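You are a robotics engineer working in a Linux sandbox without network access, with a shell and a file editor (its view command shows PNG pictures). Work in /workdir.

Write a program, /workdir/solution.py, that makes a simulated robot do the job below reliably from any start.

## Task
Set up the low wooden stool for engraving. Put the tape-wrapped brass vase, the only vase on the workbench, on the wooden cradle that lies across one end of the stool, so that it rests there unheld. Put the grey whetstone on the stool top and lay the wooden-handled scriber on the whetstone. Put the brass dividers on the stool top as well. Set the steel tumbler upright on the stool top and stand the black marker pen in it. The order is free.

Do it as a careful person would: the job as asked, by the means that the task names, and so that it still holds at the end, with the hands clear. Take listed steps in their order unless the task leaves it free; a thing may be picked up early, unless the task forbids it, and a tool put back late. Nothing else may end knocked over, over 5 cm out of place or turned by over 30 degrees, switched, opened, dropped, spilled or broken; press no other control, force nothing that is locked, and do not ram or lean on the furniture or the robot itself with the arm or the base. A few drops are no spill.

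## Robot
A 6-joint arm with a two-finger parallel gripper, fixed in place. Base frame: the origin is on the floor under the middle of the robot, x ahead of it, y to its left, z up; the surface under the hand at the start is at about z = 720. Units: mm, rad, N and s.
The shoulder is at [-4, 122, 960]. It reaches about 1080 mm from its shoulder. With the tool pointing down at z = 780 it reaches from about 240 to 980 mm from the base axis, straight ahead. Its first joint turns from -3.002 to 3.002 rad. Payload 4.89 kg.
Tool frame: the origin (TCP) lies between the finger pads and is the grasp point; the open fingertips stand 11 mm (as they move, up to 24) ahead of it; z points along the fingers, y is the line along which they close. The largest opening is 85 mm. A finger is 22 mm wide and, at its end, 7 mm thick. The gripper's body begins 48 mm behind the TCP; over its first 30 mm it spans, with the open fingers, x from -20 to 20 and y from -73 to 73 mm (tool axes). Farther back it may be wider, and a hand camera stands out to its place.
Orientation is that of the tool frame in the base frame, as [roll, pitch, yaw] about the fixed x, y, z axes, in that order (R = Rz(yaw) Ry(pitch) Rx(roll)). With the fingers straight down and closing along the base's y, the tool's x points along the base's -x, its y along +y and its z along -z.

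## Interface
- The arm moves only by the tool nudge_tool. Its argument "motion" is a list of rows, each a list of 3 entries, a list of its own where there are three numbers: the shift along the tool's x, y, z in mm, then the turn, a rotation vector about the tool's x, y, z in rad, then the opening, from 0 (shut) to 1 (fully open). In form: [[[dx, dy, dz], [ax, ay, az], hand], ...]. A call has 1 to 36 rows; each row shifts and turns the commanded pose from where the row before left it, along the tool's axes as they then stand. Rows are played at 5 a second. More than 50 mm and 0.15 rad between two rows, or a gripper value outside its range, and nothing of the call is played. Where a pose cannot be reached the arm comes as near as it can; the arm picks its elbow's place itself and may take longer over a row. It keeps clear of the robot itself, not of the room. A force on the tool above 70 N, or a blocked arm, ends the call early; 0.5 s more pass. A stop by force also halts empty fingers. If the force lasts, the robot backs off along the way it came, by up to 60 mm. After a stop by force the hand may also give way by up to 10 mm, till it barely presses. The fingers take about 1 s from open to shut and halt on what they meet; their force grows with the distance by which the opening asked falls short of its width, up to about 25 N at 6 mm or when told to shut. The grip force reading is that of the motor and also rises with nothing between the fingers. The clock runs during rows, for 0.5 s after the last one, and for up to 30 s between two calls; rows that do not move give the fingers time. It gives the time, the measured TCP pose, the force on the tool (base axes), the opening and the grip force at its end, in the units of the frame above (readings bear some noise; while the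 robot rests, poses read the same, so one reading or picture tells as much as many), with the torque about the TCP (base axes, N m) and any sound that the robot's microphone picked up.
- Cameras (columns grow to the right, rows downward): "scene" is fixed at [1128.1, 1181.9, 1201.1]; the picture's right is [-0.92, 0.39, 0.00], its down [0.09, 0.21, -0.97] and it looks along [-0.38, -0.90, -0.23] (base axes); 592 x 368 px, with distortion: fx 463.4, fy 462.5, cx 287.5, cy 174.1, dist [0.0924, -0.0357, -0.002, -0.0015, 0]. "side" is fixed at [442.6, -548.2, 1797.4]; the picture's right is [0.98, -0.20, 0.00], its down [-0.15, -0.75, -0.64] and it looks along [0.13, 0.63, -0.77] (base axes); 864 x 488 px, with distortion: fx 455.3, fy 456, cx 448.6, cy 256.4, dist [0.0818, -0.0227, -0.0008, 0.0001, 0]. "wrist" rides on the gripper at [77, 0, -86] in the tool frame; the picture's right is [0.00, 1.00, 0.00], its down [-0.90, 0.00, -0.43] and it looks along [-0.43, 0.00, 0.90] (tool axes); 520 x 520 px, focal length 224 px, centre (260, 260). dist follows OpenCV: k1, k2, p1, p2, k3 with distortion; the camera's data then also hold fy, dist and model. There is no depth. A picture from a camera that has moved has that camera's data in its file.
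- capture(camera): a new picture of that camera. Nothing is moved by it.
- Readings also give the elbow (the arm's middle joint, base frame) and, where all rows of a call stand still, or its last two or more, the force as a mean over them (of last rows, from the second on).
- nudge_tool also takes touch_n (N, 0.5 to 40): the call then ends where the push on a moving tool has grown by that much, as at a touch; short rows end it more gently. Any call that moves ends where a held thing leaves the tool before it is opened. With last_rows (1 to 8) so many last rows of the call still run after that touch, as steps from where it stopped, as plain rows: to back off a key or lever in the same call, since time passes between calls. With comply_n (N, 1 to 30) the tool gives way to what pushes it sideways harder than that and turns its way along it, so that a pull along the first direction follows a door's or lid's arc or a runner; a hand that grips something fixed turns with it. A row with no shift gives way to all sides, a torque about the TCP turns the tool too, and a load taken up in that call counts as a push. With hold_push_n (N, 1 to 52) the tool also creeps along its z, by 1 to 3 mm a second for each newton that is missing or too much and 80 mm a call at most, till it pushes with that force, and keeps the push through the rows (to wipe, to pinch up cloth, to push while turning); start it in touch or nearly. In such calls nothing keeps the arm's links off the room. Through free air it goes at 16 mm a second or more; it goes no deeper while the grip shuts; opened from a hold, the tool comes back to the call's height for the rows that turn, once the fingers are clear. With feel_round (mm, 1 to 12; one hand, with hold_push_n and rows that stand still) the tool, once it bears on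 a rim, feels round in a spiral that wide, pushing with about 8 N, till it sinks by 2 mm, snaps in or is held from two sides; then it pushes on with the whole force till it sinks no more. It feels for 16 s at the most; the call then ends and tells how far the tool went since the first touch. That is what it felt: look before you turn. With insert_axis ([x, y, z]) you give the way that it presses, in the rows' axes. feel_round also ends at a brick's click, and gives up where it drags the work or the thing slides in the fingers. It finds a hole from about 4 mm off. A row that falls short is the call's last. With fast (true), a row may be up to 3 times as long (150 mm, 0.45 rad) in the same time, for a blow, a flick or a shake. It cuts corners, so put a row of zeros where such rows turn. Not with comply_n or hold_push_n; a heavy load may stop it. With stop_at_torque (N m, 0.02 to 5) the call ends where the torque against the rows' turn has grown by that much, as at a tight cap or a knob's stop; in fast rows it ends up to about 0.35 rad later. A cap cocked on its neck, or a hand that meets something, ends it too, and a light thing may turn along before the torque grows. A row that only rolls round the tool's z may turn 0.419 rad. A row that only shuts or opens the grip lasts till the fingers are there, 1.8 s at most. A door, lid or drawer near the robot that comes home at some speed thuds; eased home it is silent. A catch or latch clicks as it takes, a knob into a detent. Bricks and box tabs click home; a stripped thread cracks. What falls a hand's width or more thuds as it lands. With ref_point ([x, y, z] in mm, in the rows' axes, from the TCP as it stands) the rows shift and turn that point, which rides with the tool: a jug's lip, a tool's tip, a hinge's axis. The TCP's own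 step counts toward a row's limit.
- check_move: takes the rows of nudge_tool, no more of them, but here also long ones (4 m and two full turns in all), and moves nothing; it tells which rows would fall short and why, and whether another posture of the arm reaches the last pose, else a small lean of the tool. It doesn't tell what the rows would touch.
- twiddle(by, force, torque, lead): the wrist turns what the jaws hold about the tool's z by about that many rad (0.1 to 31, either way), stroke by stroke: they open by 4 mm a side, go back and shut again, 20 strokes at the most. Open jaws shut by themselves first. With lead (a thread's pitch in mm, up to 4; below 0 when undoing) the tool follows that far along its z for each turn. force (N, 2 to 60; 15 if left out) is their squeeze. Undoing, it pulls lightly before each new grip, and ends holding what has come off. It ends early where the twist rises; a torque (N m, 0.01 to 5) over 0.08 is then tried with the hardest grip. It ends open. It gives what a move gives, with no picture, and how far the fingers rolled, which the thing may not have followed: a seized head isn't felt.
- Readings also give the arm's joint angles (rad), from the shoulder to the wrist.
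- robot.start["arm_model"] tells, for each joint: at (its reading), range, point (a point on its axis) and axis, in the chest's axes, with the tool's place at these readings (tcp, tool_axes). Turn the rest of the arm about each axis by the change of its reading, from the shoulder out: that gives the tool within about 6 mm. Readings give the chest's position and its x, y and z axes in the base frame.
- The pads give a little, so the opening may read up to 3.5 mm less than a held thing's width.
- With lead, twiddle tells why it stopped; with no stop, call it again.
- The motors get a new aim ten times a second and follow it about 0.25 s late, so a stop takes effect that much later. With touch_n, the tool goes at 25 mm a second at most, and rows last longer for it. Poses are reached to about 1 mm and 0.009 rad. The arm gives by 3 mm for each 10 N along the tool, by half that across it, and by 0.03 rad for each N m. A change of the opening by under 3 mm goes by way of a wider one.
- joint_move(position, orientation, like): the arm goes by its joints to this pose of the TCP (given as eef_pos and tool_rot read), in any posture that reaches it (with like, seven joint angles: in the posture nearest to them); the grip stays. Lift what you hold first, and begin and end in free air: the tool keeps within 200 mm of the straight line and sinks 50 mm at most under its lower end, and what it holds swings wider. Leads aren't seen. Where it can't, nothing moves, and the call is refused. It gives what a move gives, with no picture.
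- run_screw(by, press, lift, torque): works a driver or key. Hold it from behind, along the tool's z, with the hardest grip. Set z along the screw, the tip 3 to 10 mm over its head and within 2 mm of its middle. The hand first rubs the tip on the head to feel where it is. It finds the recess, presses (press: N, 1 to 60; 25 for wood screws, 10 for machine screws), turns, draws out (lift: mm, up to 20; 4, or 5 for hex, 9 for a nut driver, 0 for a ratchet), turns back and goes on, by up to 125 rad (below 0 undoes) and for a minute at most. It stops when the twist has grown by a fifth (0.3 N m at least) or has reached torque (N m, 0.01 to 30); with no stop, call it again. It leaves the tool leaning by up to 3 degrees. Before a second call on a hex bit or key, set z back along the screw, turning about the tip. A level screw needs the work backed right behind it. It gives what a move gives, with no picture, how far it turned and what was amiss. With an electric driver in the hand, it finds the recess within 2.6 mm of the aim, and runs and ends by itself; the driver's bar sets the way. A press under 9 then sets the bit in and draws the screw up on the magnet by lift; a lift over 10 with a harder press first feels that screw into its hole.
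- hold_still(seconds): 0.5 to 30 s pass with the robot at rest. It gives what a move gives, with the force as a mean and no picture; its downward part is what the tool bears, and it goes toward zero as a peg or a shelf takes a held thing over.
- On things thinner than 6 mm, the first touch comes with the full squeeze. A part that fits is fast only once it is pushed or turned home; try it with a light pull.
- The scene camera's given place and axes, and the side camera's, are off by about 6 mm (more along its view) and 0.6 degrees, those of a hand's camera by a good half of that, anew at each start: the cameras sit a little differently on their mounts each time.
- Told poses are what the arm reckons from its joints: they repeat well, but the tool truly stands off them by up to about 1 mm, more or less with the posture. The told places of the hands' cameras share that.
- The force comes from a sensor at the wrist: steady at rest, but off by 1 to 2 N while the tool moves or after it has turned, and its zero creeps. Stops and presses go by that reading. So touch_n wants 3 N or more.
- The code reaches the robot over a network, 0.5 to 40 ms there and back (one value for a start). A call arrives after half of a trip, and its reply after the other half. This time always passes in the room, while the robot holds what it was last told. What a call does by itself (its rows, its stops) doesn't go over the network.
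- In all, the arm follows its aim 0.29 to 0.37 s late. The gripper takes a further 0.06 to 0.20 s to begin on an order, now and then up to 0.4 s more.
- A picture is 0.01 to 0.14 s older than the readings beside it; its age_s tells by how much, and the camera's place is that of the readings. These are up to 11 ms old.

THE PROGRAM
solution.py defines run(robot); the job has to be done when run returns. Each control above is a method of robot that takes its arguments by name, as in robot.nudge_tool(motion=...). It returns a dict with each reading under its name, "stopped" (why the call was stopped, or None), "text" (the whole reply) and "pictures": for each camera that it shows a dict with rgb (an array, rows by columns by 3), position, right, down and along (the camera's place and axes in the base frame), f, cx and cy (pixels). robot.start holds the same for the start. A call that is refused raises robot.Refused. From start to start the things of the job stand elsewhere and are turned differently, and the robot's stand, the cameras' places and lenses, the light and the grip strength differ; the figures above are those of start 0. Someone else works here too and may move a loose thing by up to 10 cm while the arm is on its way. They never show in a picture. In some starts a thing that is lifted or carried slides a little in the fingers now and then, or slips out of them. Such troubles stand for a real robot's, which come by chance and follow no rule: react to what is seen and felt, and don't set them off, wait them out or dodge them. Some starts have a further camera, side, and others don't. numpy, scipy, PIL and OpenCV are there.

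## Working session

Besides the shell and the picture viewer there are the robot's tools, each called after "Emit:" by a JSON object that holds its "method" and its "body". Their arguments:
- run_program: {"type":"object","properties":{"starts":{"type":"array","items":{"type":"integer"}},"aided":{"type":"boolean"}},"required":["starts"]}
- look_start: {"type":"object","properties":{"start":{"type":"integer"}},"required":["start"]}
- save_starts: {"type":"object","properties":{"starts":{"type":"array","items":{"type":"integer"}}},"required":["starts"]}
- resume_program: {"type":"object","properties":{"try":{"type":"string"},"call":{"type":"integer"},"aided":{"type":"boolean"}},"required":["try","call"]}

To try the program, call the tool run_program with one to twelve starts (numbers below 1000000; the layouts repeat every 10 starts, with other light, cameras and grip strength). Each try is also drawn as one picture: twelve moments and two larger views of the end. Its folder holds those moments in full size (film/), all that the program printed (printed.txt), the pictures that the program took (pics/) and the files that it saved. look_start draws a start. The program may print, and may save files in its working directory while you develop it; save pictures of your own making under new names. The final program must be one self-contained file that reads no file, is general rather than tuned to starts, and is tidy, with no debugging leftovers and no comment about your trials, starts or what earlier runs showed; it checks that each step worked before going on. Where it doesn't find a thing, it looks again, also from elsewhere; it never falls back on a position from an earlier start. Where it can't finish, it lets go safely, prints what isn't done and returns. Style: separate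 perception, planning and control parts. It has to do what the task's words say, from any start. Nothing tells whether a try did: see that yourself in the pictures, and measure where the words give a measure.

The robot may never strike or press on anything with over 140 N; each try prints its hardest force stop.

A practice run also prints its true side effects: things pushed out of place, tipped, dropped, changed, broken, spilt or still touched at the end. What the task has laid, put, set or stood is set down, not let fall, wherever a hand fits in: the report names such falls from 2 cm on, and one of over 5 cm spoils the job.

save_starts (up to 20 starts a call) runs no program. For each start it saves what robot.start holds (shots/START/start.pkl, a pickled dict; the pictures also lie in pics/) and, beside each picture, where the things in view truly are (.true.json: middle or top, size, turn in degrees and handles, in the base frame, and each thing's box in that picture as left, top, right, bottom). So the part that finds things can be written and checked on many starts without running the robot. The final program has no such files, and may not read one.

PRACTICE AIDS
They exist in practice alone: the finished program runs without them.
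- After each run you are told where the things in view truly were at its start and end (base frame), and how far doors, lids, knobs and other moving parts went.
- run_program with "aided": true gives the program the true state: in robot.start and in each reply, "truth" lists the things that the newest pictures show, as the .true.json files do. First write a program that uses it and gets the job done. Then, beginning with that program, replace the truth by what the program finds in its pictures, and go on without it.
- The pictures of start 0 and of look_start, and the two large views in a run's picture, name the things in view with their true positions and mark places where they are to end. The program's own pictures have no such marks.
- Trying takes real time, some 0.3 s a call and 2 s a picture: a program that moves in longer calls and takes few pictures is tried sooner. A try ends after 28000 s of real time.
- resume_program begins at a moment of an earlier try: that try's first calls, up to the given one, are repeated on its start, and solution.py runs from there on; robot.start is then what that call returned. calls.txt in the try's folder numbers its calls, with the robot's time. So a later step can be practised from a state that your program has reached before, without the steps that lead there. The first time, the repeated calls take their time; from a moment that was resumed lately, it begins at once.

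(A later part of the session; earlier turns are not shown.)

```bash
cd /workdir && sed -n 860,1320p solution.py
```

```text
    return poses


def sweep(space, start, end):
    """Tool poses from start to end: all joints move evenly, or, with an upright load, the hand only yaws."""
    first, last = solve_joints(np.array([start, end]), space.flipped)[0]
    count = 3 + int(np.abs(last - first) @ (40, 35, 25, 20, 12, 12))
    poses = arm_frames(np.linspace(first, last, count))[-1]
    if space.hold and space.hold.upright:
        wrists = apply(poses, -WRIST_TO_TCP * UP[None])[:, 0]
        by_joints = np.unwrap(heading(poses @ inverse(start)))[-1]
        yaw = by_joints + wrap(heading(end @ inverse(start)) - by_joints)
        poses = turn("z", np.linspace(0, yaw, count)) @ straight(start, turn("z", -yaw) @ end, count)
        poses[:, :3, 3] = wrists + WRIST_TO_TCP * poses[:, :3, 2]
    return poses


def passable(space, poses, margin):
    """Whether a leg keeps the margin (or, near its ends, the room that they have) and no joint jumps."""
    joints, reached = solve_joints(poses, space.flipped)
    if not reached.all() or np.abs(np.diff(joints, axis=0)).max() > 0.35:
        return False
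    first, last = space.room_at(joints[[0, -1]])
    way = np.r_[0, np.cumsum(np.linalg.norm(np.diff(poses[:, :3, 3], axis=0), axis=1))]
    needed = np.minimum(margin, np.minimum(first + 0.1 * way, last + 0.1 * (way[-1] - way)) - 3)
    return all((space.room_at(joints[::stride]) >= needed[::stride]).all() for stride in (9, 1))


def exits(space, pose, margin):
    """Ways from a pose into the open, as lists of poses: straight up or, from under something, back and then up."""
    options = [[pose]]
    for back in (0, 90, 180, 270):
        out = shift(*(-back * unit(pose[:3, 2] * (1, 1, 0)))) @ pose
        if back and not passable(space, straight(pose, out), margin):
            break
        for height in (40, 90, 150, 210, 270, 330, 400, 480):
            higher = shift(z=height) @ out
            if not passable(space, straight(out, higher), margin):
                break
            if space.room(higher[None])[0] >= margin:
                options.append([pose, out, higher])
        if options[-1][-1][2, 3] > min(pose[2, 3] + 140, space.world.bench + STOOL_HEIGHT):
            break
    return options


def route(space, start, goal, detours=100, margin=25.0):
    """Legs (stacks of tool poses) of a short clear way from start to goal, or None."""
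    def length(pair):
        return sum(distance(way[0], way[-1]) for way in pair) + 3 * max(way[-1][2, 3] for way in pair)

    def legs(leaving, middle, arriving):
        before, after = ([straight(*ends) for ends in zip(way, way[1:])] for way in (leaving, arriving[::-1]))
        return [leg for leg in (*before, *middle, *after) if not np.allclose(leg[0], leg[-1], atol=1e-3)]

    for direct in (sweep(space, start, goal), straight(start, goal))[:1 + (distance(start, goal) < 150)]:
        if passable(space, direct, margin):
            return [direct]
    pairs = sorted(itertools.product(exits(space, start, margin), exits(space, goal, margin)), key=length)
    for leaving, arriving in pairs[1:]:
        middle = sweep(space, leaving[-1], arriving[-1])
        if passable(space, middle, margin):
            return legs(leaving, [middle], arriving)
    chance = np.random.default_rng(0)
    for attempt in range(detours):
        leaving, arriving = pairs[chance.integers(len(pairs))]
        between = sweep(space, leaving[-1], arriving[-1])
        via = between[int(len(between) * chance.uniform(0.2, 0.8))].copy()
        via[:3, :3] = turn("z", chance.normal(0, 0.5))[:3, :3] @ via[:3, :3]
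        via[:3, 3] += chance.normal((0, 0, 60), 50 + attempt)
        if space.room(via[None])[0] >= margin:
            middle = [sweep(space, leaving[-1], via), sweep(space, via, arriving[-1])]
            if all(passable(space, leg, margin) for leg in middle):
                return legs(leaving, middle, arriving)
    return None


@dataclass
class Crossing:
    """A move by the joints that swings the level hand through the wrist's straight position, into its other posture."""
    joints: np.ndarray


def crossings(flipped):
    """Joint angles (place, step, 6) along such swings, at places all round."""
    places = itertools.product(np.arange(-1.2, 1.3, 0.2), (-0.1, 0.15, 0.4), (1.0, 1.3, 1.6, 1.9))
    pan, lift, bend = np.array(list(places)).T
    swings = np.linspace(0.4, -0.4, 7) * (-1 if flipped else 1)
    columns = pan[:, None], lift[:, None], bend[:, None], (lift + bend - np.pi / 2)[:, None], swings, 0.0
    return np.stack(np.broadcast_arrays(*columns), -1)


def journey(space, start, goal, flipped, detours=100):
    """A clear way from start, in the space's wrist posture, to goal in the given one; or None."""
    if flipped == space.flipped:
        return route(space, start, goal, detours)
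    beyond = replace(space, flipped=flipped)
    swings = crossings(space.flipped)
    ends = arm_frames(swings[:, [0, -1]])[-1]
    first, last = solve_joints(start, space.flipped)[0], solve_joints(goal, flipped)[0]
    cost = travel(first, swings[:, 0]) + travel(swings[:, -1], last) + 0.02 * ends[:, 0, 2, 3]
    clear = (k for k in np.argsort(cost) if space.room_at(swings[k]).min() > 45)
    for k in itertools.islice(clear, 6):
        before = route(space, start, ends[k, 0], detours // 3)
        after = None if before is None else route(beyond, ends[k, 1], goal, detours // 3)
        if after is not None:
            return [*before, Crossing(swings[k, -1]), *after]
    return None


def travel(joints, others):
    """A cost for the way that the joints have to go."""
    return np.abs(joints - others) @ (6, 4, 4, 3, 3, 3)


def first_journey(space, start, ends):
    """The first of these (tool pose, flipped) ends that can be got to, by its index, and the way there."""
    for detours, count in ((0, 10), (100, 4)):
        for index, end in enumerate(ends[:count]):
            way = journey(space, start, *end, detours)
            if way is not None:
                return index, way
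    raise NoWay("no clear way for the arm")


@dataclass
class Grasp:
    """A way to take a thing. `tool` and `ready` (where the last approach begins) are in the thing's frame."""
    tool: np.ndarray
    ready: np.ndarray
    opening: float          # before the fingers shut
    width: float            # once they have shut
    release: float          # to let go
    cost: float
    sideways: bool = False  # the hand comes from the side of the standing thing, and leaves that way
    grounded: bool = False  # the fingertips feel for the support first
    parking: tuple = None   # poses and their costs, if the thing is only to be put where it can be taken better

    def lift(self, pose):
        """The shift that raises the thing from that pose: back along a steep approach, else straight up."""
        way = (pose @ (self.ready - self.tool))[:3, 3]
        return shift(*LIFT * (way / way[2] if unit(way)[2] > 0.5 else UP))


SPINS = np.radians(np.arange(-180, 180, 10))
LIFT = 45.0


def from_the_side(height, dip, depth, camera_up=True):
    """The tool at a round thing's axis, pointing along x and down by dip degrees, the axis that deep in the hand."""
    pointing = turn("y", np.radians(dip - 90)) @ turn("z", np.pi * camera_up) @ FINGERS_DOWN
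    return shift(z=height) @ pointing @ shift(z=depth)


def vase_grasps():
    """By the stem, level and deep in the hand so that the belly rests on the fingers; failing that, aslant."""
    kinds = [(from_the_side(72, 0, 23), 33, 0), (from_the_side(75, 20, 0, False), 28, 60),
             (from_the_side(71, 27, -5, False), 28, 70), (from_the_side(274, 35, -4, False), 33, 140)]
    for (hand, width, cost), spin in itertools.product(kinds, SPINS):
        tool, ready = turn("z", spin) @ [hand, shift(-95, 0, 20) @ hand]
        yield Grasp(tool, ready, 66, width, 66, cost, sideways=True)


def tumbler_grasps():
    """Round the narrow lower part, so that it seats in the fingers; failing that, by the rim with one finger inside."""
    for (height, dip, depth), spin in itertools.product(((42, 15, 2), (44, 22, -3)), SPINS):
        hand = from_the_side(height, dip, depth)
        tool, ready = turn("z", spin) @ [hand, shift(-85, 0, 25) @ hand]
        yield Grasp(tool, ready, FULL_OPENING, 70, FULL_OPENING, dip - 15, sideways=True)
    for spin, lean, flip in itertools.product(SPINS[::2], (0, 15, -15, 30, -30), (0, np.pi)):
        tool = (turn("z", spin) @ shift(0, 38.6, 96 + abs(lean) / 6) @ turn("x", -0.08) @ turn("y", np.radians(lean))
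                @ turn("z", flip) @ FINGERS_DOWN @ shift(z=-12))
        yield Grasp(tool, shift(z=75) @ tool, 30, 7, 24, 80 + 0.3 * abs(lean))


def lying_grasps(name, places, leans):
    """From above, across a thing that lies along its x, at these places and leaning along it by these degrees."""
    opening, width = {"whetstone": (82, 52), "scriber": (38, 12), "dividers": (50, 18), "pen": (42, 17)}[name]
    grounded = name != "whetstone"
    for place, lean, flip, squeezed in itertools.product(places, leans, (0, np.pi), (False, True)):
        tip = 1 - REST_HEIGHT[name] + 11 * abs(np.sin(np.radians(lean))) + (0 if grounded else 4)
        tool = (shift(place, 0, tip) @ turn("y", np.radians(lean)) @ turn("z", flip) @ FINGERS_DOWN
                @ shift(z=-fingertip_reach(width)))
        cost = 0.4 * abs(lean - leans[0]) + 0.6 * abs(place - places[0]) + 12 * squeezed
        ready = shift(60 * np.tan(np.radians(lean)) * (abs(lean - leans[0]) > 20), 0, 60) @ tool
        yield Grasp(tool, ready, width + 15 if squeezed else opening, width, width + 15, cost, grounded=grounded)


ANY_LEAN = (0, 15, -15, 28, -28, 42, -42, 55, -55)


def edge_grasps():
    """From above, by the upper part of a whetstone that stands on its long edge."""
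    for lean, flip in itertools.product(ANY_LEAN[:5], (0, np.pi)):
        tool = (turn("x", -np.pi / 2) @ shift(z=6) @ turn("y", np.radians(lean)) @ turn("z", flip) @ FINGERS_DOWN
                @ shift(z=-fingertip_reach(25)))
        yield Grasp(tool, tool @ shift(z=-65), 50, 25, 36, abs(lean), sideways=True)


def grasps(name):
    """The ways to take a thing to its goal. The pen is taken aslant, by its cap, to be stood up."""
    if name in ("vase", "tumbler"):
        return list(vase_grasps() if name == "vase" else tumbler_grasps())
    if name == "pen":
        return list(lying_grasps(name, (36, 28), (45, 38, 52)))
    places = {"whetstone": (0, -14, 14, -28, 28), "scriber": (-14, -26, -2, -40, -54),
              "dividers": (-22, -8, -40, -60, 12)}[name]
    return list(lying_grasps(name, places, ANY_LEAN))


def parking_grasps(name):
    """The ways to take a thing only to put it elsewhere on the bench."""
    if name == "pen":
        return list(lying_grasps(name, (0, 20, -20, 38, -38), ANY_LEAN))
    if name == "whetstone":
        return grasps(name) + list(edge_grasps())
    if name not in ("vase", "tumbler"):
        return grasps(name)
    height, width, opening = (76, 30, 66) if name == "vase" else (50, 70, FULL_OPENING)
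    hands = [(from_the_side(height, dip, 0, camera_up), abs(dip))
             for dip in (0, 20, -20, 35, -35, 48, -48) for camera_up in (True, False)]
    return [Grasp(*(turn("z", spin) @ [hand, hand @ shift(z=-85)]), opening, width, opening, cost, sideways=True)
            for (hand, cost), spin in itertools.product(hands, SPINS)]


SUPPORT = {"vase": "cradle", "whetstone": "stool", "scriber": "whetstone", "dividers": "stool", "tumbler": "stool",
           "pen": "tumbler"}
LAYOUT = {"whetstone": (-135, 50), "dividers": (-80, -72), "tumbler": (-12, 14)}  # on the stool top, where it is free


def elbow_room(world, name, poses, others):
    """How far a thing in each of these poses is from the nearest of the others."""
    hull = SHAPES[name].hull()
    return gap_to(world.solids(others - {name}) + world.clutter, carried(poses, np.c_[hull, np.zeros(len(hull))]))


def free_spots(world, name, count=5):
    """The best free places on the stool top, as (pose, cost)."""
    turns = (0,) if name == "tumbler" else (0, 0.35, -0.35, np.pi / 2)
    options = np.array(list(itertools.product(range(-120, 121, 15), range(-120, 121, 15), turns)))
    local = turn("z", options[:, 2])
    local[:, :3, 3] = np.c_[options[:, :2] + LAYOUT[name], np.full(len(local), REST_HEIGHT[name])]
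    from_edge = (STOOL_HALF - np.abs(apply(local, SHAPES[name].hull())[..., :2])).min((1, 2))
    poses = world.poses["stool"] @ local
    gap = elbow_room(world, name, poses, set(SHAPES) - {"stool"})
    cost = 0.15 * np.hypot(*options[:, :2].T) + 12 * np.abs(options[:, 2]) + 2 * np.maximum(0, 30 - gap)
    return [(poses[k], cost[k]) for k in np.argsort(cost) if from_edge[k] >= 20 and gap[k] >= 10][:count]


def goals(world, name):
    """Poses in which a thing may be set down, with their costs."""
    base = world.poses[SUPPORT[name]]
    if name == "vase":
        options = [(base @ turn("z", spin), 0) for spin in SPINS]
    elif name == "tumbler":
        options = [(pose @ turn("z", spin), cost) for pose, cost in free_spots(world, name, 3) for spin in SPINS[::2]]
    elif name == "pen":
        stances = [(shift(foot, 0, TUMBLER_FLOOR + 2) @ turn("y", np.radians(lean - 90)) @ shift(PEN_HALF), 0.5 * lean)
                   for foot, lean in ((-5, 9), (-12, 14), (-17, 19))]
        options = [(base @ turn("z", spin) @ stance, cost) for spin in SPINS[::2] for stance, cost in stances]
    else:
        on_top = base @ shift(z=REST_HEIGHT["whetstone"] + REST_HEIGHT[name])
        spots = [(on_top, 0)] if name == "scriber" else free_spots(world, name)
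        options = [(pose @ turn("z", flip), cost) for pose, cost in spots for flip in (0, np.pi)]
    if not options:
        raise NoWay(f"no free place for the {name} on the stool")
    poses, costs = zip(*options)
    return np.array(poses), np.array(costs, float)


def rate(*checks):
    """Cost of each candidate from its (space, tool poses, clearance needed) checks; infinite where one fails."""
    joints = solve_joints(checks[0][1], checks[0][0].flipped)[0]
    joints[:, 4] = np.abs(joints[:, 4])
    slack = np.minimum(joints - JOINT_LOW, JOINT_HIGH - joints)
    cost = 40 * np.maximum(0, 0.35 - slack).sum(-1) + 1.5 * np.abs(joints[:, 5])
    for space, tools, needed in checks:
        alive = np.flatnonzero(np.isfinite(cost))
        spare = space.room(tools[alive]) - needed
        cost[alive] += np.where(spare < 0, np.inf, 0.7 * np.maximum(0, 15 - spare))
    return cost


HOVER = {"pen": 135.0, "vase": 60.0, "tumbler": 70.0}  # how far over its goal a thing arrives
USUAL_HOVER = 45.0


@dataclass
class Place:
    """A way to set a thing down: the tool at the goal, above it, and withdrawn afterwards."""
    cost: float
    flipped: bool
    there: np.ndarray
    above: np.ndarray
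    away: np.ndarray


def plan_places(world, joints, hold, grasp):
    """Ways to set the held thing down, coming from these joint angles, best first."""
    poses, preference = grasp.parking or goals(world, hold.name)
    there = poses @ inverse(hold.pose)
    above = shift(z=HOVER.get(hold.name, USUAL_HOVER)) @ there
    away = there @ inverse(grasp.tool) @ grasp.ready if grasp.sideways else shift(z=80) @ there
    preference, places = preference + 80 * np.abs(there[:, 2, 1]), []
    for flipped in (False, True)[:1 + grasp.sideways]:
        cost = preference + travel(joints, solve_joints(there, flipped)[0]) + rate(
            (Space(world, flipped, grasp.release, hold, (SUPPORT[hold.name], "stool")), there, 3),
            (Space(world, flipped, grasp.width, hold), above, 8),
            (Space(world, flipped, grasp.release, touching=(hold.name,)), away, 8))
        places += [Place(cost[k], flipped, there[k], above[k], away[k]) for k in np.flatnonzero(np.isfinite(cost))]
    return sorted(places, key=lambda place: place.cost)


def rated_grasps(world, name, options, failed=()):
    """(Cost, grasp, flipped) for the grasps that have room, best first; those like the failed tool poses come late."""
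    pose = world.poses[name]
    options = [grasp for grasp in options if abs((pose @ grasp.tool)[2, 1]) < 0.45]
    under = [n for n in world.poses if n in ("stool", "cradle", "whetstone") and lies_over(world, name, n)]
    rest = replace(world, poses={n: p for n, p in world.poses.items() if n != name})
    takes = []
    postures = (False, True) if name in ("vase", "tumbler") else (False,)
    for flipped, opening in itertools.product(postures, {grasp.opening for grasp in options}):
        group = [grasp for grasp in options if grasp.opening == opening]
        tools, ready = pose @ np.array([(grasp.tool, grasp.ready) for grasp in group]).swapaxes(0, 1)
        lifted = np.array([grasp.lift(pose) for grasp in group]) @ tools
        cost = rate((Space(world, flipped, opening, touching=(name, *under)), tools, 2),
                    (Space(world, flipped, opening), ready, 6), (Space(rest, flipped, opening), lifted, 4))
        cost += 80 * np.abs(tools[:, 2, 1])
        for tool in failed:
            close = np.linalg.norm(tools[:, :3, 3] - tool[:3, 3], axis=1) < 30
            cost += 50 * (close & (tools[:, :3, 2] @ tool[:3, 2] > 0.9))
        takes += [(cost[k] + group[k].cost, group[k], flipped) for k in np.flatnonzero(np.isfinite(cost))]
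    return sorted(takes, key=lambda take: take[0])


# From how a thing will rest to how it may be let go: round things turned about their axis, the whetstone also aslant.
LEEWAY = {"vase": turn("z", SPINS), "tumbler": turn("z", SPINS),
          "whetstone": [np.eye(4), shift(z=15) @ turn("x", np.pi / 4)]}


def parking_places(world, name):
    """Poses on bare spots of the bench from which a thing can be taken well, and their costs."""
    options, spots, places = grasps(name), [*world.spots, middle(name, world.poses[name])[:2]], []
    for (rank, look), spot in itertools.product(enumerate(LOOKS[name]), spots):
        poses = shift(*spot, world.bench) @ turn("z", SPINS[::4][:len(look.turns)]) @ look.rest
        for parked in poses[elbow_room(world, name, poses, set(SHAPES)) > 35]:
            for cost, _, _ in rated_grasps(replace(world, poses={**world.poses, name: parked}), name, options)[:1]:
                cost += 60 * rank + 0.02 * distance(parked, world.poses[name])
                places += [(parked @ leeway, cost) for leeway in LEEWAY.get(name, [np.eye(4)])]
    if not places:
        raise NoWay(f"no place to park the {name}")
    return tuple(map(np.array, zip(*places)))


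def feasible_grasp(world, start, start_flipped, name, takes):
    """The best take that can be got to and lets the thing be carried to a place, as (grasp, flipped); or None."""
    pose = world.poses[name]
    for detours, batch in itertools.product((0, 100), range(0, min(len(takes), 48), 8)):
        plans = []
        for cost, grasp, flipped in takes[batch:batch + 8]:
            hold = hold_of(name, pose, pose @ grasp.tool)
            places = plan_places(world, solve_joints(pose @ grasp.tool, flipped)[0], hold, grasp)
            plans += [(cost + place.cost, grasp, flipped, hold, place) for place in places[:1]]
        for _, grasp, flipped, hold, place in sorted(plans, key=lambda plan: plan[0])[:2 if detours else 8]:
            laden, empty = Space(world, flipped, grasp.width, hold), Space(world, start_flipped, grasp.opening)
            if (journey(laden, grasp.lift(pose) @ pose @ grasp.tool, place.above, place.flipped, detours) is not None
                    and journey(empty, start, pose @ grasp.ready, flipped) is not None):
                return grasp, flipped
    return None


def plan_grasp(world, start, start_flipped, name, failed):
    """A grasp, and the wrist posture for it, that takes a thing to its goal or else to a better place on the bench."""
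    plan = feasible_grasp(world, start, start_flipped, name, rated_grasps(world, name, grasps(name), failed))
    takes = [] if plan else rated_grasps(world, name, parking_grasps(name), failed)
    if takes:
        parking = parking_places(world, name)
        takes = [(cost, replace(grasp, parking=parking), flipped) for cost, grasp, flipped in takes]
        plan = feasible_grasp(world, start, start_flipped, name, takes)
    if not plan:
        raise NoWay(f"no way to take the {name}")
    return plan


def lies_over(world, name, support):
    """Whether a thing is on or just over the top of a box-shaped one."""
    local, top = apply(inverse(world.poses[support]), world.poses[name][None, :3, 3])[0], SHAPES[support].high
    return bool((np.abs(local[:2]) < top[:2]).all() and -4 < local[2] - top[2] < 70)


def loose_about_goal(world, name):
    """The loose things whose places matter when this one is set down."""
    if SUPPORT[name] != "stool":
        return [SUPPORT[name]] if SUPPORT[name] in SUPPORT else []
    return [n for n in world.poses if n in SUPPORT and n not in (name, "vase", "pen") and lies_over(world, n, "stool")]


def in_place(world, name):
    """Whether a thing rests as the job asks, well inside the edges of its support."""
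    support = SUPPORT[name]
    if name not in world.poses or support not in world.poses:
        return False
    local = inverse(world.poses[support]) @ world.poses[name]
    if name == "scriber":
        off, leeway = apply(local, np.array([[-15.0, 0, 0]]))[0, :2], (36, 17)
    elif name == "vase":
        off, leeway = local[:2, 3], (14, 60)
    else:
        off, leeway = apply(local, SHAPES[name].hull())[:, :2], STOOL_HALF
    resting = local[2, 2] > 0.95 and abs(local[2, 3] - SHAPES[support].high[2] - REST_HEIGHT[name]) < 9
    return bool(resting and (np.abs(off) < leeway).all())


def plan_survey(space, number):
    """Tool poses that show the reachable bench from well above: a near ring and, on the way back, a far one.

    Each further survey looks from other places.
    """
    rings = ((540, 1150, -10, (88, 62)), (420, 1150, 0, (35, 5, -25, -55)), (720, 1220, 10, (-35, -10, 15, 40, 65)))
    aside, yaw = np.radians(((0, 0), (12, 25), (-12, -25))[number % 3])
    poses = []
    for radius, height, lean, azimuths in rings:
        for azimuth in np.radians(azimuths) + aside:
            pose = (shift(*SHOULDER[:2], height) @ turn("z", azimuth) @ shift(radius) @ turn("z", yaw)
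                    @ turn("y", -np.radians(lean)) @ FINGERS_DOWN)
            options = np.array([pose, shift(z=90) @ pose])
            poses += list(options[replace(space, flipped=False).room(options) > 30][:1])
    return poses


CAMERA_ON_TOOL = shift(77, 0, -86) @ turn("y", -0.443) @ turn("z", np.pi / 2)


def plan_views(space, joints, target, reach, without, earlier):
    """(Tool pose, flipped) pairs that show a point from about that far off with nothing in between, best first.

    They look from other directions than the earlier camera places.
    """
    options = np.array(list(itertools.product(SPINS[::2], np.radians(range(0, 80, 15)), (1.0, 1.25))))
    cameras = turn("z", options[:, 0]) @ turn("y", -options[:, 1]) @ FINGERS_DOWN @ turn("z", np.pi / 2)
    cameras[:, :3, 3] = target - reach * options[:, 2:] * cameras[:, :3, 2]
    tools = cameras @ turn("x", -0.25) @ inverse(CAMERA_ON_TOOL)
    sightlines = np.linspace(target + 25 * UP, cameras[:, :3, 3], 16, axis=1)
    hidden = gap_to(space.solids(without), np.concatenate([sightlines, np.full((len(tools), 16, 1), 12)], -1)) < 0
    preference = 14 * options[:, 1] + 30 * (options[:, 2] - 1) + 100 * hidden
    for place in earlier:
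        preference += 60 * (cameras[:, :3, 2] @ unit(target - place) > np.cos(0.45))
    views = []
    for flipped in (False, True):
        cost = preference + rate((replace(space, flipped=flipped), tools, 20))
        cost += travel(joints, solve_joints(tools, flipped)[0])
        views += [(cost[k] + 25 * flipped, tools[k], flipped) for k in np.flatnonzero(np.isfinite(cost))]
    return [view[1:] for view in sorted(views, key=lambda view: view[0])]


def plan_retreat(space, tool):
    """The pose a short way up or back that gives the hand the most room."""
    steps = ((0, 0), (60, 0), (0, 60), (40, 40), (20, 80))
    options = np.array([shift(z=rise) @ tool @ shift(z=-back) for rise, back in steps])
    return options[np.minimum(space.room(options), 40).argmax()]
```

```bash
cd /workdir && sed -n 1320,1774p solution.py
```

```text
# ======================================================================================
# Control
# ======================================================================================

class Arm:
    """Plays planned ways on the robot and keeps its latest readings."""
    MAX_ROWS = 36

    def __init__(self, robot):
        self.robot, self.state = robot, robot.start
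        self.order = min(FULL_OPENING, self.state["width"])
        self.aim = self.tool  # the commanded pose, from which rows count; a push can hold the tool off it
        self.hold = None

    @property
    def tool(self):
        pose = shift(*self.state["eef_pos"])
        pose[:3, :3] = Rotation.from_euler("xyz", self.state["tool_rot"]).as_matrix()
        return pose

    @property
    def width(self):
        return self.state["width"]

    @property
    def joints(self):
        return np.delete(self.state["joint angles"], 2)

    @property
    def flipped(self):
        return bool(self.joints[4] < 0)

    def space(self, world):
        return Space(world, self.flipped, self.width if self.hold else self.order, self.hold)

    def picture(self):
        """A picture of the hand camera, and the corners of whatever rides in its sight."""
        parts = hand_outline(self.width) + ([apply(self.hold.pose, SHAPES[self.hold.name].hull())] if self.hold else [])
        return self.robot.capture(camera="wrist")["pictures"]["wrist"], [apply(self.tool, part) for part in parts]

    def play(self, poses, **options):
        """One call through these poses; returns why it was stopped, if it was."""
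        steps = inverse(np.array([self.aim, *poses[:-1]])) @ np.array(poses)
        turns = Rotation.from_matrix(steps[:, :3, :3]).as_rotvec()
        rows = [[step[:3, 3].tolist(), by.tolist(), self.order / FULL_OPENING] for step, by in zip(steps, turns)]
        try:
            self.state = self.robot.nudge_tool(motion=rows, **options)
        except self.robot.Refused as refusal:
            raise Setback(f"a move was refused: {refusal}") from refusal
        if not np.allclose(steps, np.eye(4)):
            self.aim = self.tool
        self.check_hold()
        return self.state["stopped"]

    def check_hold(self):
        if self.hold and (self.width < 1.5 or "left the tool" in (self.state["stopped"] or "")):
            self.hold = None
            raise Slip("it slipped out of the fingers")

    def note_settling(self):
        """Bring the hold up to date with the opening; True if the thing has settled since it was last asked."""
        before, self.hold = self.hold, self.hold.settled(self.width)
        return self.hold is not before

    def paced(self, leg, pace):
        """The leg as calls of rows that speed up and slow down gently; pace is 1 for the top speed."""
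        rotations = Rotation.from_matrix(leg[:, :3, :3])
        effort = np.max([np.linalg.norm(np.diff(leg[:, :3, 3], axis=0), axis=1) / 46,
                         (rotations[:-1].inv() * rotations[1:]).magnitude() / 0.135,
                         np.abs(wrap(np.diff(solve_joints(leg, self.flipped)[0], axis=0))).max(1) / 0.18], 0)
        way = np.r_[0, np.cumsum(effort / pace + 1e-6)]
        bounds = np.linspace(0, way[-1], 2 + int(way[-1] / (self.MAX_ROWS - 4)))
        for begin, end in zip(bounds, bounds[1:]):
            count = int(np.ceil(end - begin)) + 2
            speed = np.minimum(1, np.minimum(np.arange(1, count + 1), np.arange(count, 0, -1)) / 3)
            marks = np.minimum(begin + (end - begin) * np.cumsum(speed) / speed.sum(), way[-1])
            poses = np.tile(np.eye(4), (count, 1, 1))
            poses[:, :3, :3] = Slerp(way, rotations)(marks).as_matrix()
            poses[:, :3, 3] = np.transpose([np.interp(marks, way, leg[:, k, 3]) for k in range(3)])
            yield list(poses)

    def go(self, world, ends):
        """Go to the first of these (tool pose, flipped) ends to which there is a clear way; returns its index."""
        index, way = first_journey(self.space(world), self.aim, ends)
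        for by_joints, legs in itertools.groupby(way, key=lambda leg: isinstance(leg, Crossing)):
            if by_joints:
                self.cross(next(legs))
            else:
                self.glide(legs, 0.6 if self.hold else 1.0)
        return index

    def cross(self, crossing):
        goal = arm_frames(crossing.joints)[-1]
        try:
            self.state = self.robot.joint_move(position=goal[:3, 3].tolist(), orientation=roll_pitch_yaw(goal),
                                               like=np.insert(crossing.joints, 2, 0).tolist())
        except self.robot.Refused as refusal:
            raise Setback(f"a move was refused: {refusal}") from refusal
        self.aim = self.tool
        self.check_hold()
        if self.state["stopped"] or np.abs(self.joints - crossing.joints).max() > 0.15:
            raise Setback("the wrist did not reach its other posture")

    def glide(self, legs, pace):
        calls = [[]]
        for poses in itertools.chain.from_iterable(self.paced(leg, pace) for leg in legs):
            if len(calls[-1]) + len(poses) > self.MAX_ROWS:
                calls.append([])
            calls[-1] += poses
        for poses in filter(None, calls):
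            stopped = self.play(poses)
            if stopped:
                raise Setback(f"a move was stopped: {stopped}")
            if distance(self.tool, poses[-1]) > 8:
                raise Setback("a move fell short")

    def slide(self, goal, pace=0.5):
        self.glide([straight(self.aim, goal)], pace)

    def feel(self, goal, force, step, expected=0.0):
        """Creep straight towards the goal; True if something stops the tool.

        A touch counts at once within the expected distance from the goal; farther off it has to come twice.
        """
        for _ in range(4):
            before = self.tool
            count = int(np.clip(np.ceil(distance(self.aim, goal) / step), 1, self.MAX_ROWS))
            if not self.play(straight(self.aim, goal, count + 1)[1:], touch_n=force):
                return False
            if distance(self.tool, goal) < expected or distance(self.tool, before) < 3:
                break
        return True

    def grip(self, opening):
        self.order = float(opening)
        self.play([self.aim] * 3)
        return self.width

    def let_go(self, opening):
        self.hold = None
        self.grip(opening)


# ======================================================================================
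# The job
# ======================================================================================

class Lookout:
    """Takes the hand camera round and keeps the world up to date."""
    SEARCH_RADIUS = 1050.0  # round the shoulder
    ROLL_RADIUS = 600.0     # round the place where a thing fell
    VIEW_REACH = {"stool": 400.0, "cradle": 300.0, "vase": 330.0}
    USUAL_REACH = 240.0

    def __init__(self, arm, world):
        self.arm, self.world = arm, world
        self.calibration = Calibration()
        self.surveys = 0

    def views(self, shots):
        if not self.arm.hold:
            for picture, _ in shots:
                self.calibration.add(picture)
            self.calibration.solve()
        return [View(picture, self.calibration, in_sight) for picture, in_sight in shots]

    def survey(self):
        """Views of the whole bench."""
        shots = []
        for pose in plan_survey(self.arm.space(self.world), self.surveys):
            with contextlib.suppress(NoWay):
                self.arm.go(self.world, [(pose, False)])
                shots.append(self.arm.picture())
        self.surveys += 1
        if not shots:
            raise NoWay("no way to look over the bench")
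        return self.views(shots)

    def look_at(self, place, reach, name, earlier):
        """Two views of a place, from other directions than the earlier camera places, to which theirs are added."""
        shots = []
        for _ in range(2):
            poses = plan_views(self.arm.space(self.world), self.arm.joints, place, reach, (name,), earlier)
            self.arm.go(self.world, poses)
            shots.append(self.arm.picture())
            earlier.append(np.array(shots[-1][0]["position"]))
        return self.views(shots)

    def note(self, name, pose):
        self.world.poses[name] = aligned(name, pose, self.world.poses.get(name, pose)[:3, 0])

    def get_bearings(self):
        """Find the stool with its cradle, and whatever else shows from above."""
        poses = self.world.poses
        for _ in range(3):
            views = self.survey()
            for name in LOOKS:
                if name not in poses and (name == "stool" or "stool" in poses):
                    region = (poses["stool"][:3, 3], 230) if name == "cradle" else (SHOULDER, self.SEARCH_RADIUS)
                    sighting = Finder(self.world, name, views).find(*region)
                    if sighting.score > 0.8 * CONVINCING[name]:
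                        self.note(name, sighting.pose)
            if "cradle" in poses:
                poses["stool"] = aligned("stool", poses["stool"], (poses["cradle"] - poses["stool"])[:3, 3])
                self.world.clutter = other_brassware(self.world, views)
                self.world.spots = [pose[:2, 3] for pose in poses.values() if pose[2, 3] < self.world.bench + 20]
                return
        raise Setback("the stool with its cradle was not found")

    def examine(self, name, place, wide=False):
        """Look for a thing about a place, from two sides; True once two close views agree on it."""
        earlier = []
        for _ in range(3):
            reach = self.VIEW_REACH.get(name, self.USUAL_REACH) + 110 * wide
            views = self.look_at(place, reach, name, earlier)
            sighting = Finder(self.world, name, views).find(place, 0.7 * reach + 80 * wide)
            agreed = sighting.score > CONVINCING[name]
            if not agreed:  # it may have been moved between the two pictures
                sighting = Finder(self.world, name, views[1:]).find(place, 0.7 * reach)
                if sighting.score < CONVINCING[name]:
                    return False
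            self.note(name, sighting.pose)
            place, before = middle(name, sighting.pose), place
            if agreed and not wide and np.linalg.norm(place - before) < 70:
                return True
            wide = False
        return False

    def locate(self, name, fallen=False):
        """Bring a thing's pose up to date; if it is not about its last place, search the bench for it."""
        last = middle(name, self.world.poses[name]) if name in self.world.poses else None
        with contextlib.suppress(NoWay):
            if last is not None and self.examine(name, last, wide=fallen):
                return
        region = (last, self.ROLL_RADIUS) if fallen else (SHOULDER, self.SEARCH_RADIUS)
        views, ruled_out = self.survey(), []
        for _ in range(3):
            sighting = Finder(self.world, name, views).find(*region, ruled_out)
            if sighting.score < 0.6 * CONVINCING[name]:
                break
            ruled_out.append(middle(name, sighting.pose))
            with contextlib.suppress(NoWay):
                if self.examine(name, ruled_out[-1], wide=True):
                    return
        raise Setback(f"the {name} was not found")

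    def recheck(self, names, views=None, leeway=1):
        """Compare these things with the views, or a picture from here; returns those that moved and those not seen."""
        views, moved, unseen = views or self.views([self.arm.picture()]), [], []
        for name in names:
            believed, pose = self.world.poses[name], Finder(self.world, name, views).track()
            tolerance = leeway * (13 if name == "vase" else 7)
            if pose is None:
                unseen.append(name)
            elif displacement(name, believed, aligned(name, pose, believed[:3, 0])) > tolerance:
                self.note(name, pose)
                moved.append(name)
        return moved, unseen


class Job:
    TRIES = 8

    def __init__(self, robot):
        self.world, self.arm = World(), Arm(robot)
        self.lookout = Lookout(self.arm, self.world)
        self.tries = dict.fromkeys(SUPPORT, 0)
        self.done = set()
        self.lost = set()          # things that may have bounced or rolled from their believed place
        self.fallen = set()        # things that have slipped, and have not been set down properly since
        self.failed_grasps = []    # tool poses at which the hand met something or missed

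    def run(self):
        self.lookout.get_bearings()
        while self.due():
            while self.due():
                self.attempt(self.due()[0])
            self.inspect()

    def due(self):
        """The things that are still to be placed and whose supports are ready."""
        return [name for name, support in SUPPORT.items() if name not in self.done and self.tries[name] < self.TRIES
                and (support in self.done or support not in SUPPORT)]

    def attempt(self, name):
        self.tries[name] += 1
        try:
            if name == "vase":
                self.lookout.locate("cradle")
            if not self.check(name) or name in self.fallen:
                grasp = self.approach(name)
                self.move(name, grasp)
                if grasp.parking:
                    print(f"{name}: put down elsewhere, to be taken anew")
                elif name == "pen":  # it has been felt to reach the tumbler's floor
                    self.done.add(name)
                elif not self.check(name):
                    raise Setback("it did not stay in its place")
        except Setback as setback:
            print(f"{name}: {setback}")
            self.back_off()

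    def check(self, name):
        """Look at a thing and record whether it is in its place."""
        self.done.discard(name)
        self.lookout.locate(name, fallen=name in self.lost)
        self.lost.discard(name)
        if name == "tumbler" and self.world.poses[name][2, 2] < 0.9:
            self.done.discard("pen")
        if name != "pen" and in_place(self.world, name):
            self.done.add(name)
        return name in self.done

    def inspect(self):
        """Look the stool over once more; what is no longer in its place becomes due again."""
        names = [name for name in SUPPORT if name in self.done and name != "pen"]
        try:
            views = self.lookout.look_at(self.world.poses["stool"][:3, 3] + 60 * UP, 340, "stool", [])
            moved, unseen = self.lookout.recheck(names, views)
            for name in names:
                if name in moved + unseen or not in_place(self.world, name):
                    self.check(name)
        except Setback as setback:
            print(f"last look: {setback}")
            self.back_off()

    def move(self, name, grasp):
        origin = self.take(name, grasp)
        self.done.discard(name)
        self.fallen.discard(name)
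        try:
            self.arm.slide(origin.above, 0.3)
            self.deliver(name, grasp)
        except Slip:
            self.note_fall(name)
            raise
        except Setback:
            if self.arm.hold:
                self.put_back(name, grasp, origin)
            raise

    def approach(self, name):
        """Bring the open hand before the thing, following it if it has been moved; returns the grasp."""
        confirmed = False  # whether a closer look has just borne out the believed pose against the view from here
        for _ in range(4):
            grasp, flipped = plan_grasp(self.world, self.arm.aim, self.arm.flipped, name, self.failed_grasps)
            pose, self.arm.order = self.world.poses[name], grasp.opening
            self.arm.go(self.world, [(pose @ grasp.ready, flipped)])
            moved, unseen = self.lookout.recheck([name], leeway=2 if confirmed else 1)
            if not moved and (confirmed or not unseen):
                return grasp
            self.lookout.locate(name)
            confirmed = displacement(name, pose, self.world.poses[name]) < 7
        raise Setback("it does not stay in one place")

    def take(self, name, grasp):
        """Go in and grip; returns the place from which the thing is taken."""
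        arm, pose = self.arm, self.world.poses[name]
        goal, ready = pose @ grasp.tool, arm.aim
        if grasp.grounded:
            arm.slide(shift(z=18) @ goal)
            arm.feel(shift(z=-14) @ goal, 4, 2, expected=14)
            ahead = fingertip_reach(grasp.width) - fingertip_reach(grasp.opening)
            arm.slide(shift(z=1) @ arm.tool @ shift(z=-ahead))
        else:
            arm.feel(goal, 4, 5, expected=3)
        if distance(arm.tool, goal) > 14:
            trouble = "the hand met something on its way in"
        elif abs(arm.grip(0) - grasp.width) > 4 + 0.22 * grasp.width:
            trouble = "the fingers did not close on it properly"
        else:
            arm.hold = hold_of(name, pose, arm.tool)
            return Place(0, arm.flipped, arm.aim, grasp.lift(pose) @ arm.aim, ready)
        self.failed_grasps.append(goal)
        arm.grip(grasp.opening)
        arm.slide(ready)
        raise Setback(trouble)

    def deliver(self, name, grasp):
        """Carry the held thing over its goal, see that all is there as believed, and set it down."""
        arm, world, support = self.arm, self.world, SUPPORT[name]
        confirmed = False  # whether a closer look has shown the support in its place
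        for count in range(5):
            places = plan_places(world, arm.joints, arm.hold, grasp)
            place = places[arm.go(world, [(place.above, place.flipped) for place in places])]
            if arm.note_settling():
                continue
            near = [] if grasp.parking else loose_about_goal(world, name)
            moved, unseen = self.lookout.recheck(near, leeway=1 + count / 3) if near else ([], [])
            if support in unseen and not confirmed:
                confirmed = self.check(support)
                if not confirmed:
                    raise Setback(f"the {support} is no longer in its place")
            elif not moved:
                if self.lower(place) and not arm.note_settling():
                    return self.release(name, grasp, place)
                arm.slide(place.above, 0.3)
                confirmed = False
        raise Setback("its support was not felt where it should be")

    def lower(self, place):
        """Feel down from above a place; True if the held thing lands at about the planned height."""
        touched = (self.arm.feel(shift(z=25) @ place.there, 4, 5)
                   or self.arm.feel(shift(z=-12) @ place.there, 3, 2, expected=17))
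        return touched and distance(self.arm.tool, place.there) < 16 + self.arm.hold.sag(self.arm.width)

    def release(self, name, grasp, place):
        self.world.poses[name] = place.there @ self.arm.hold.pose
        self.arm.let_go(grasp.release)
        self.arm.slide(place.away @ inverse(place.there) @ self.arm.aim)
        self.arm.order = FULL_OPENING

    def put_back(self, name, grasp, origin):
        """Set the held thing down where it came from or, with no way there, on whatever is beneath it."""
        arm = self.arm
        try:
            try:
                arm.go(self.world, [(shift(z=rise) @ origin.above, origin.flipped) for rise in (50, 0)])
                arm.feel(origin.above, 4, 5)
                self.lower(origin)
                self.release(name, grasp, origin)
            except NoWay:
                arm.feel(shift(z=self.world.bench - arm.aim[2, 3]) @ arm.aim, 4, 15)
        except Setback as setback:
            print(f"{name}, on its way back: {setback}")
        if arm.hold or arm.order == 0:
            self.note_fall(name)
            arm.let_go(grasp.release)

    def note_fall(self, name):
        """Believe the thing to be on the surface under the hand."""
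        spot = self.arm.tool[:3, 3]
        self.world.poses[name] = shift(*spot[:2], ground(self.world, name, spot[None])[0] + REST_HEIGHT[name])
        self.lost.add(name)
        self.fallen.add(name)

    def back_off(self):
        """After a setback: get the empty hand into the open."""
        with contextlib.suppress(Setback):
            self.arm.order = max(self.arm.order, 40)
            self.arm.feel(plan_retreat(self.arm.space(self.world), self.arm.aim), 10, 5)
        self.arm.order = FULL_OPENING


def run(robot):
    job = Job(robot)
    try:
        job.run()
    except Setback as setback:
        print(setback)
    undone = [f"the {name} is not {'in' if name == 'pen' else 'on'} the {support}" for name, support in SUPPORT.items()
              if name not in job.done]
    print("Not done: " + "; ".join(undone) if undone else "The stool is set up.")
```

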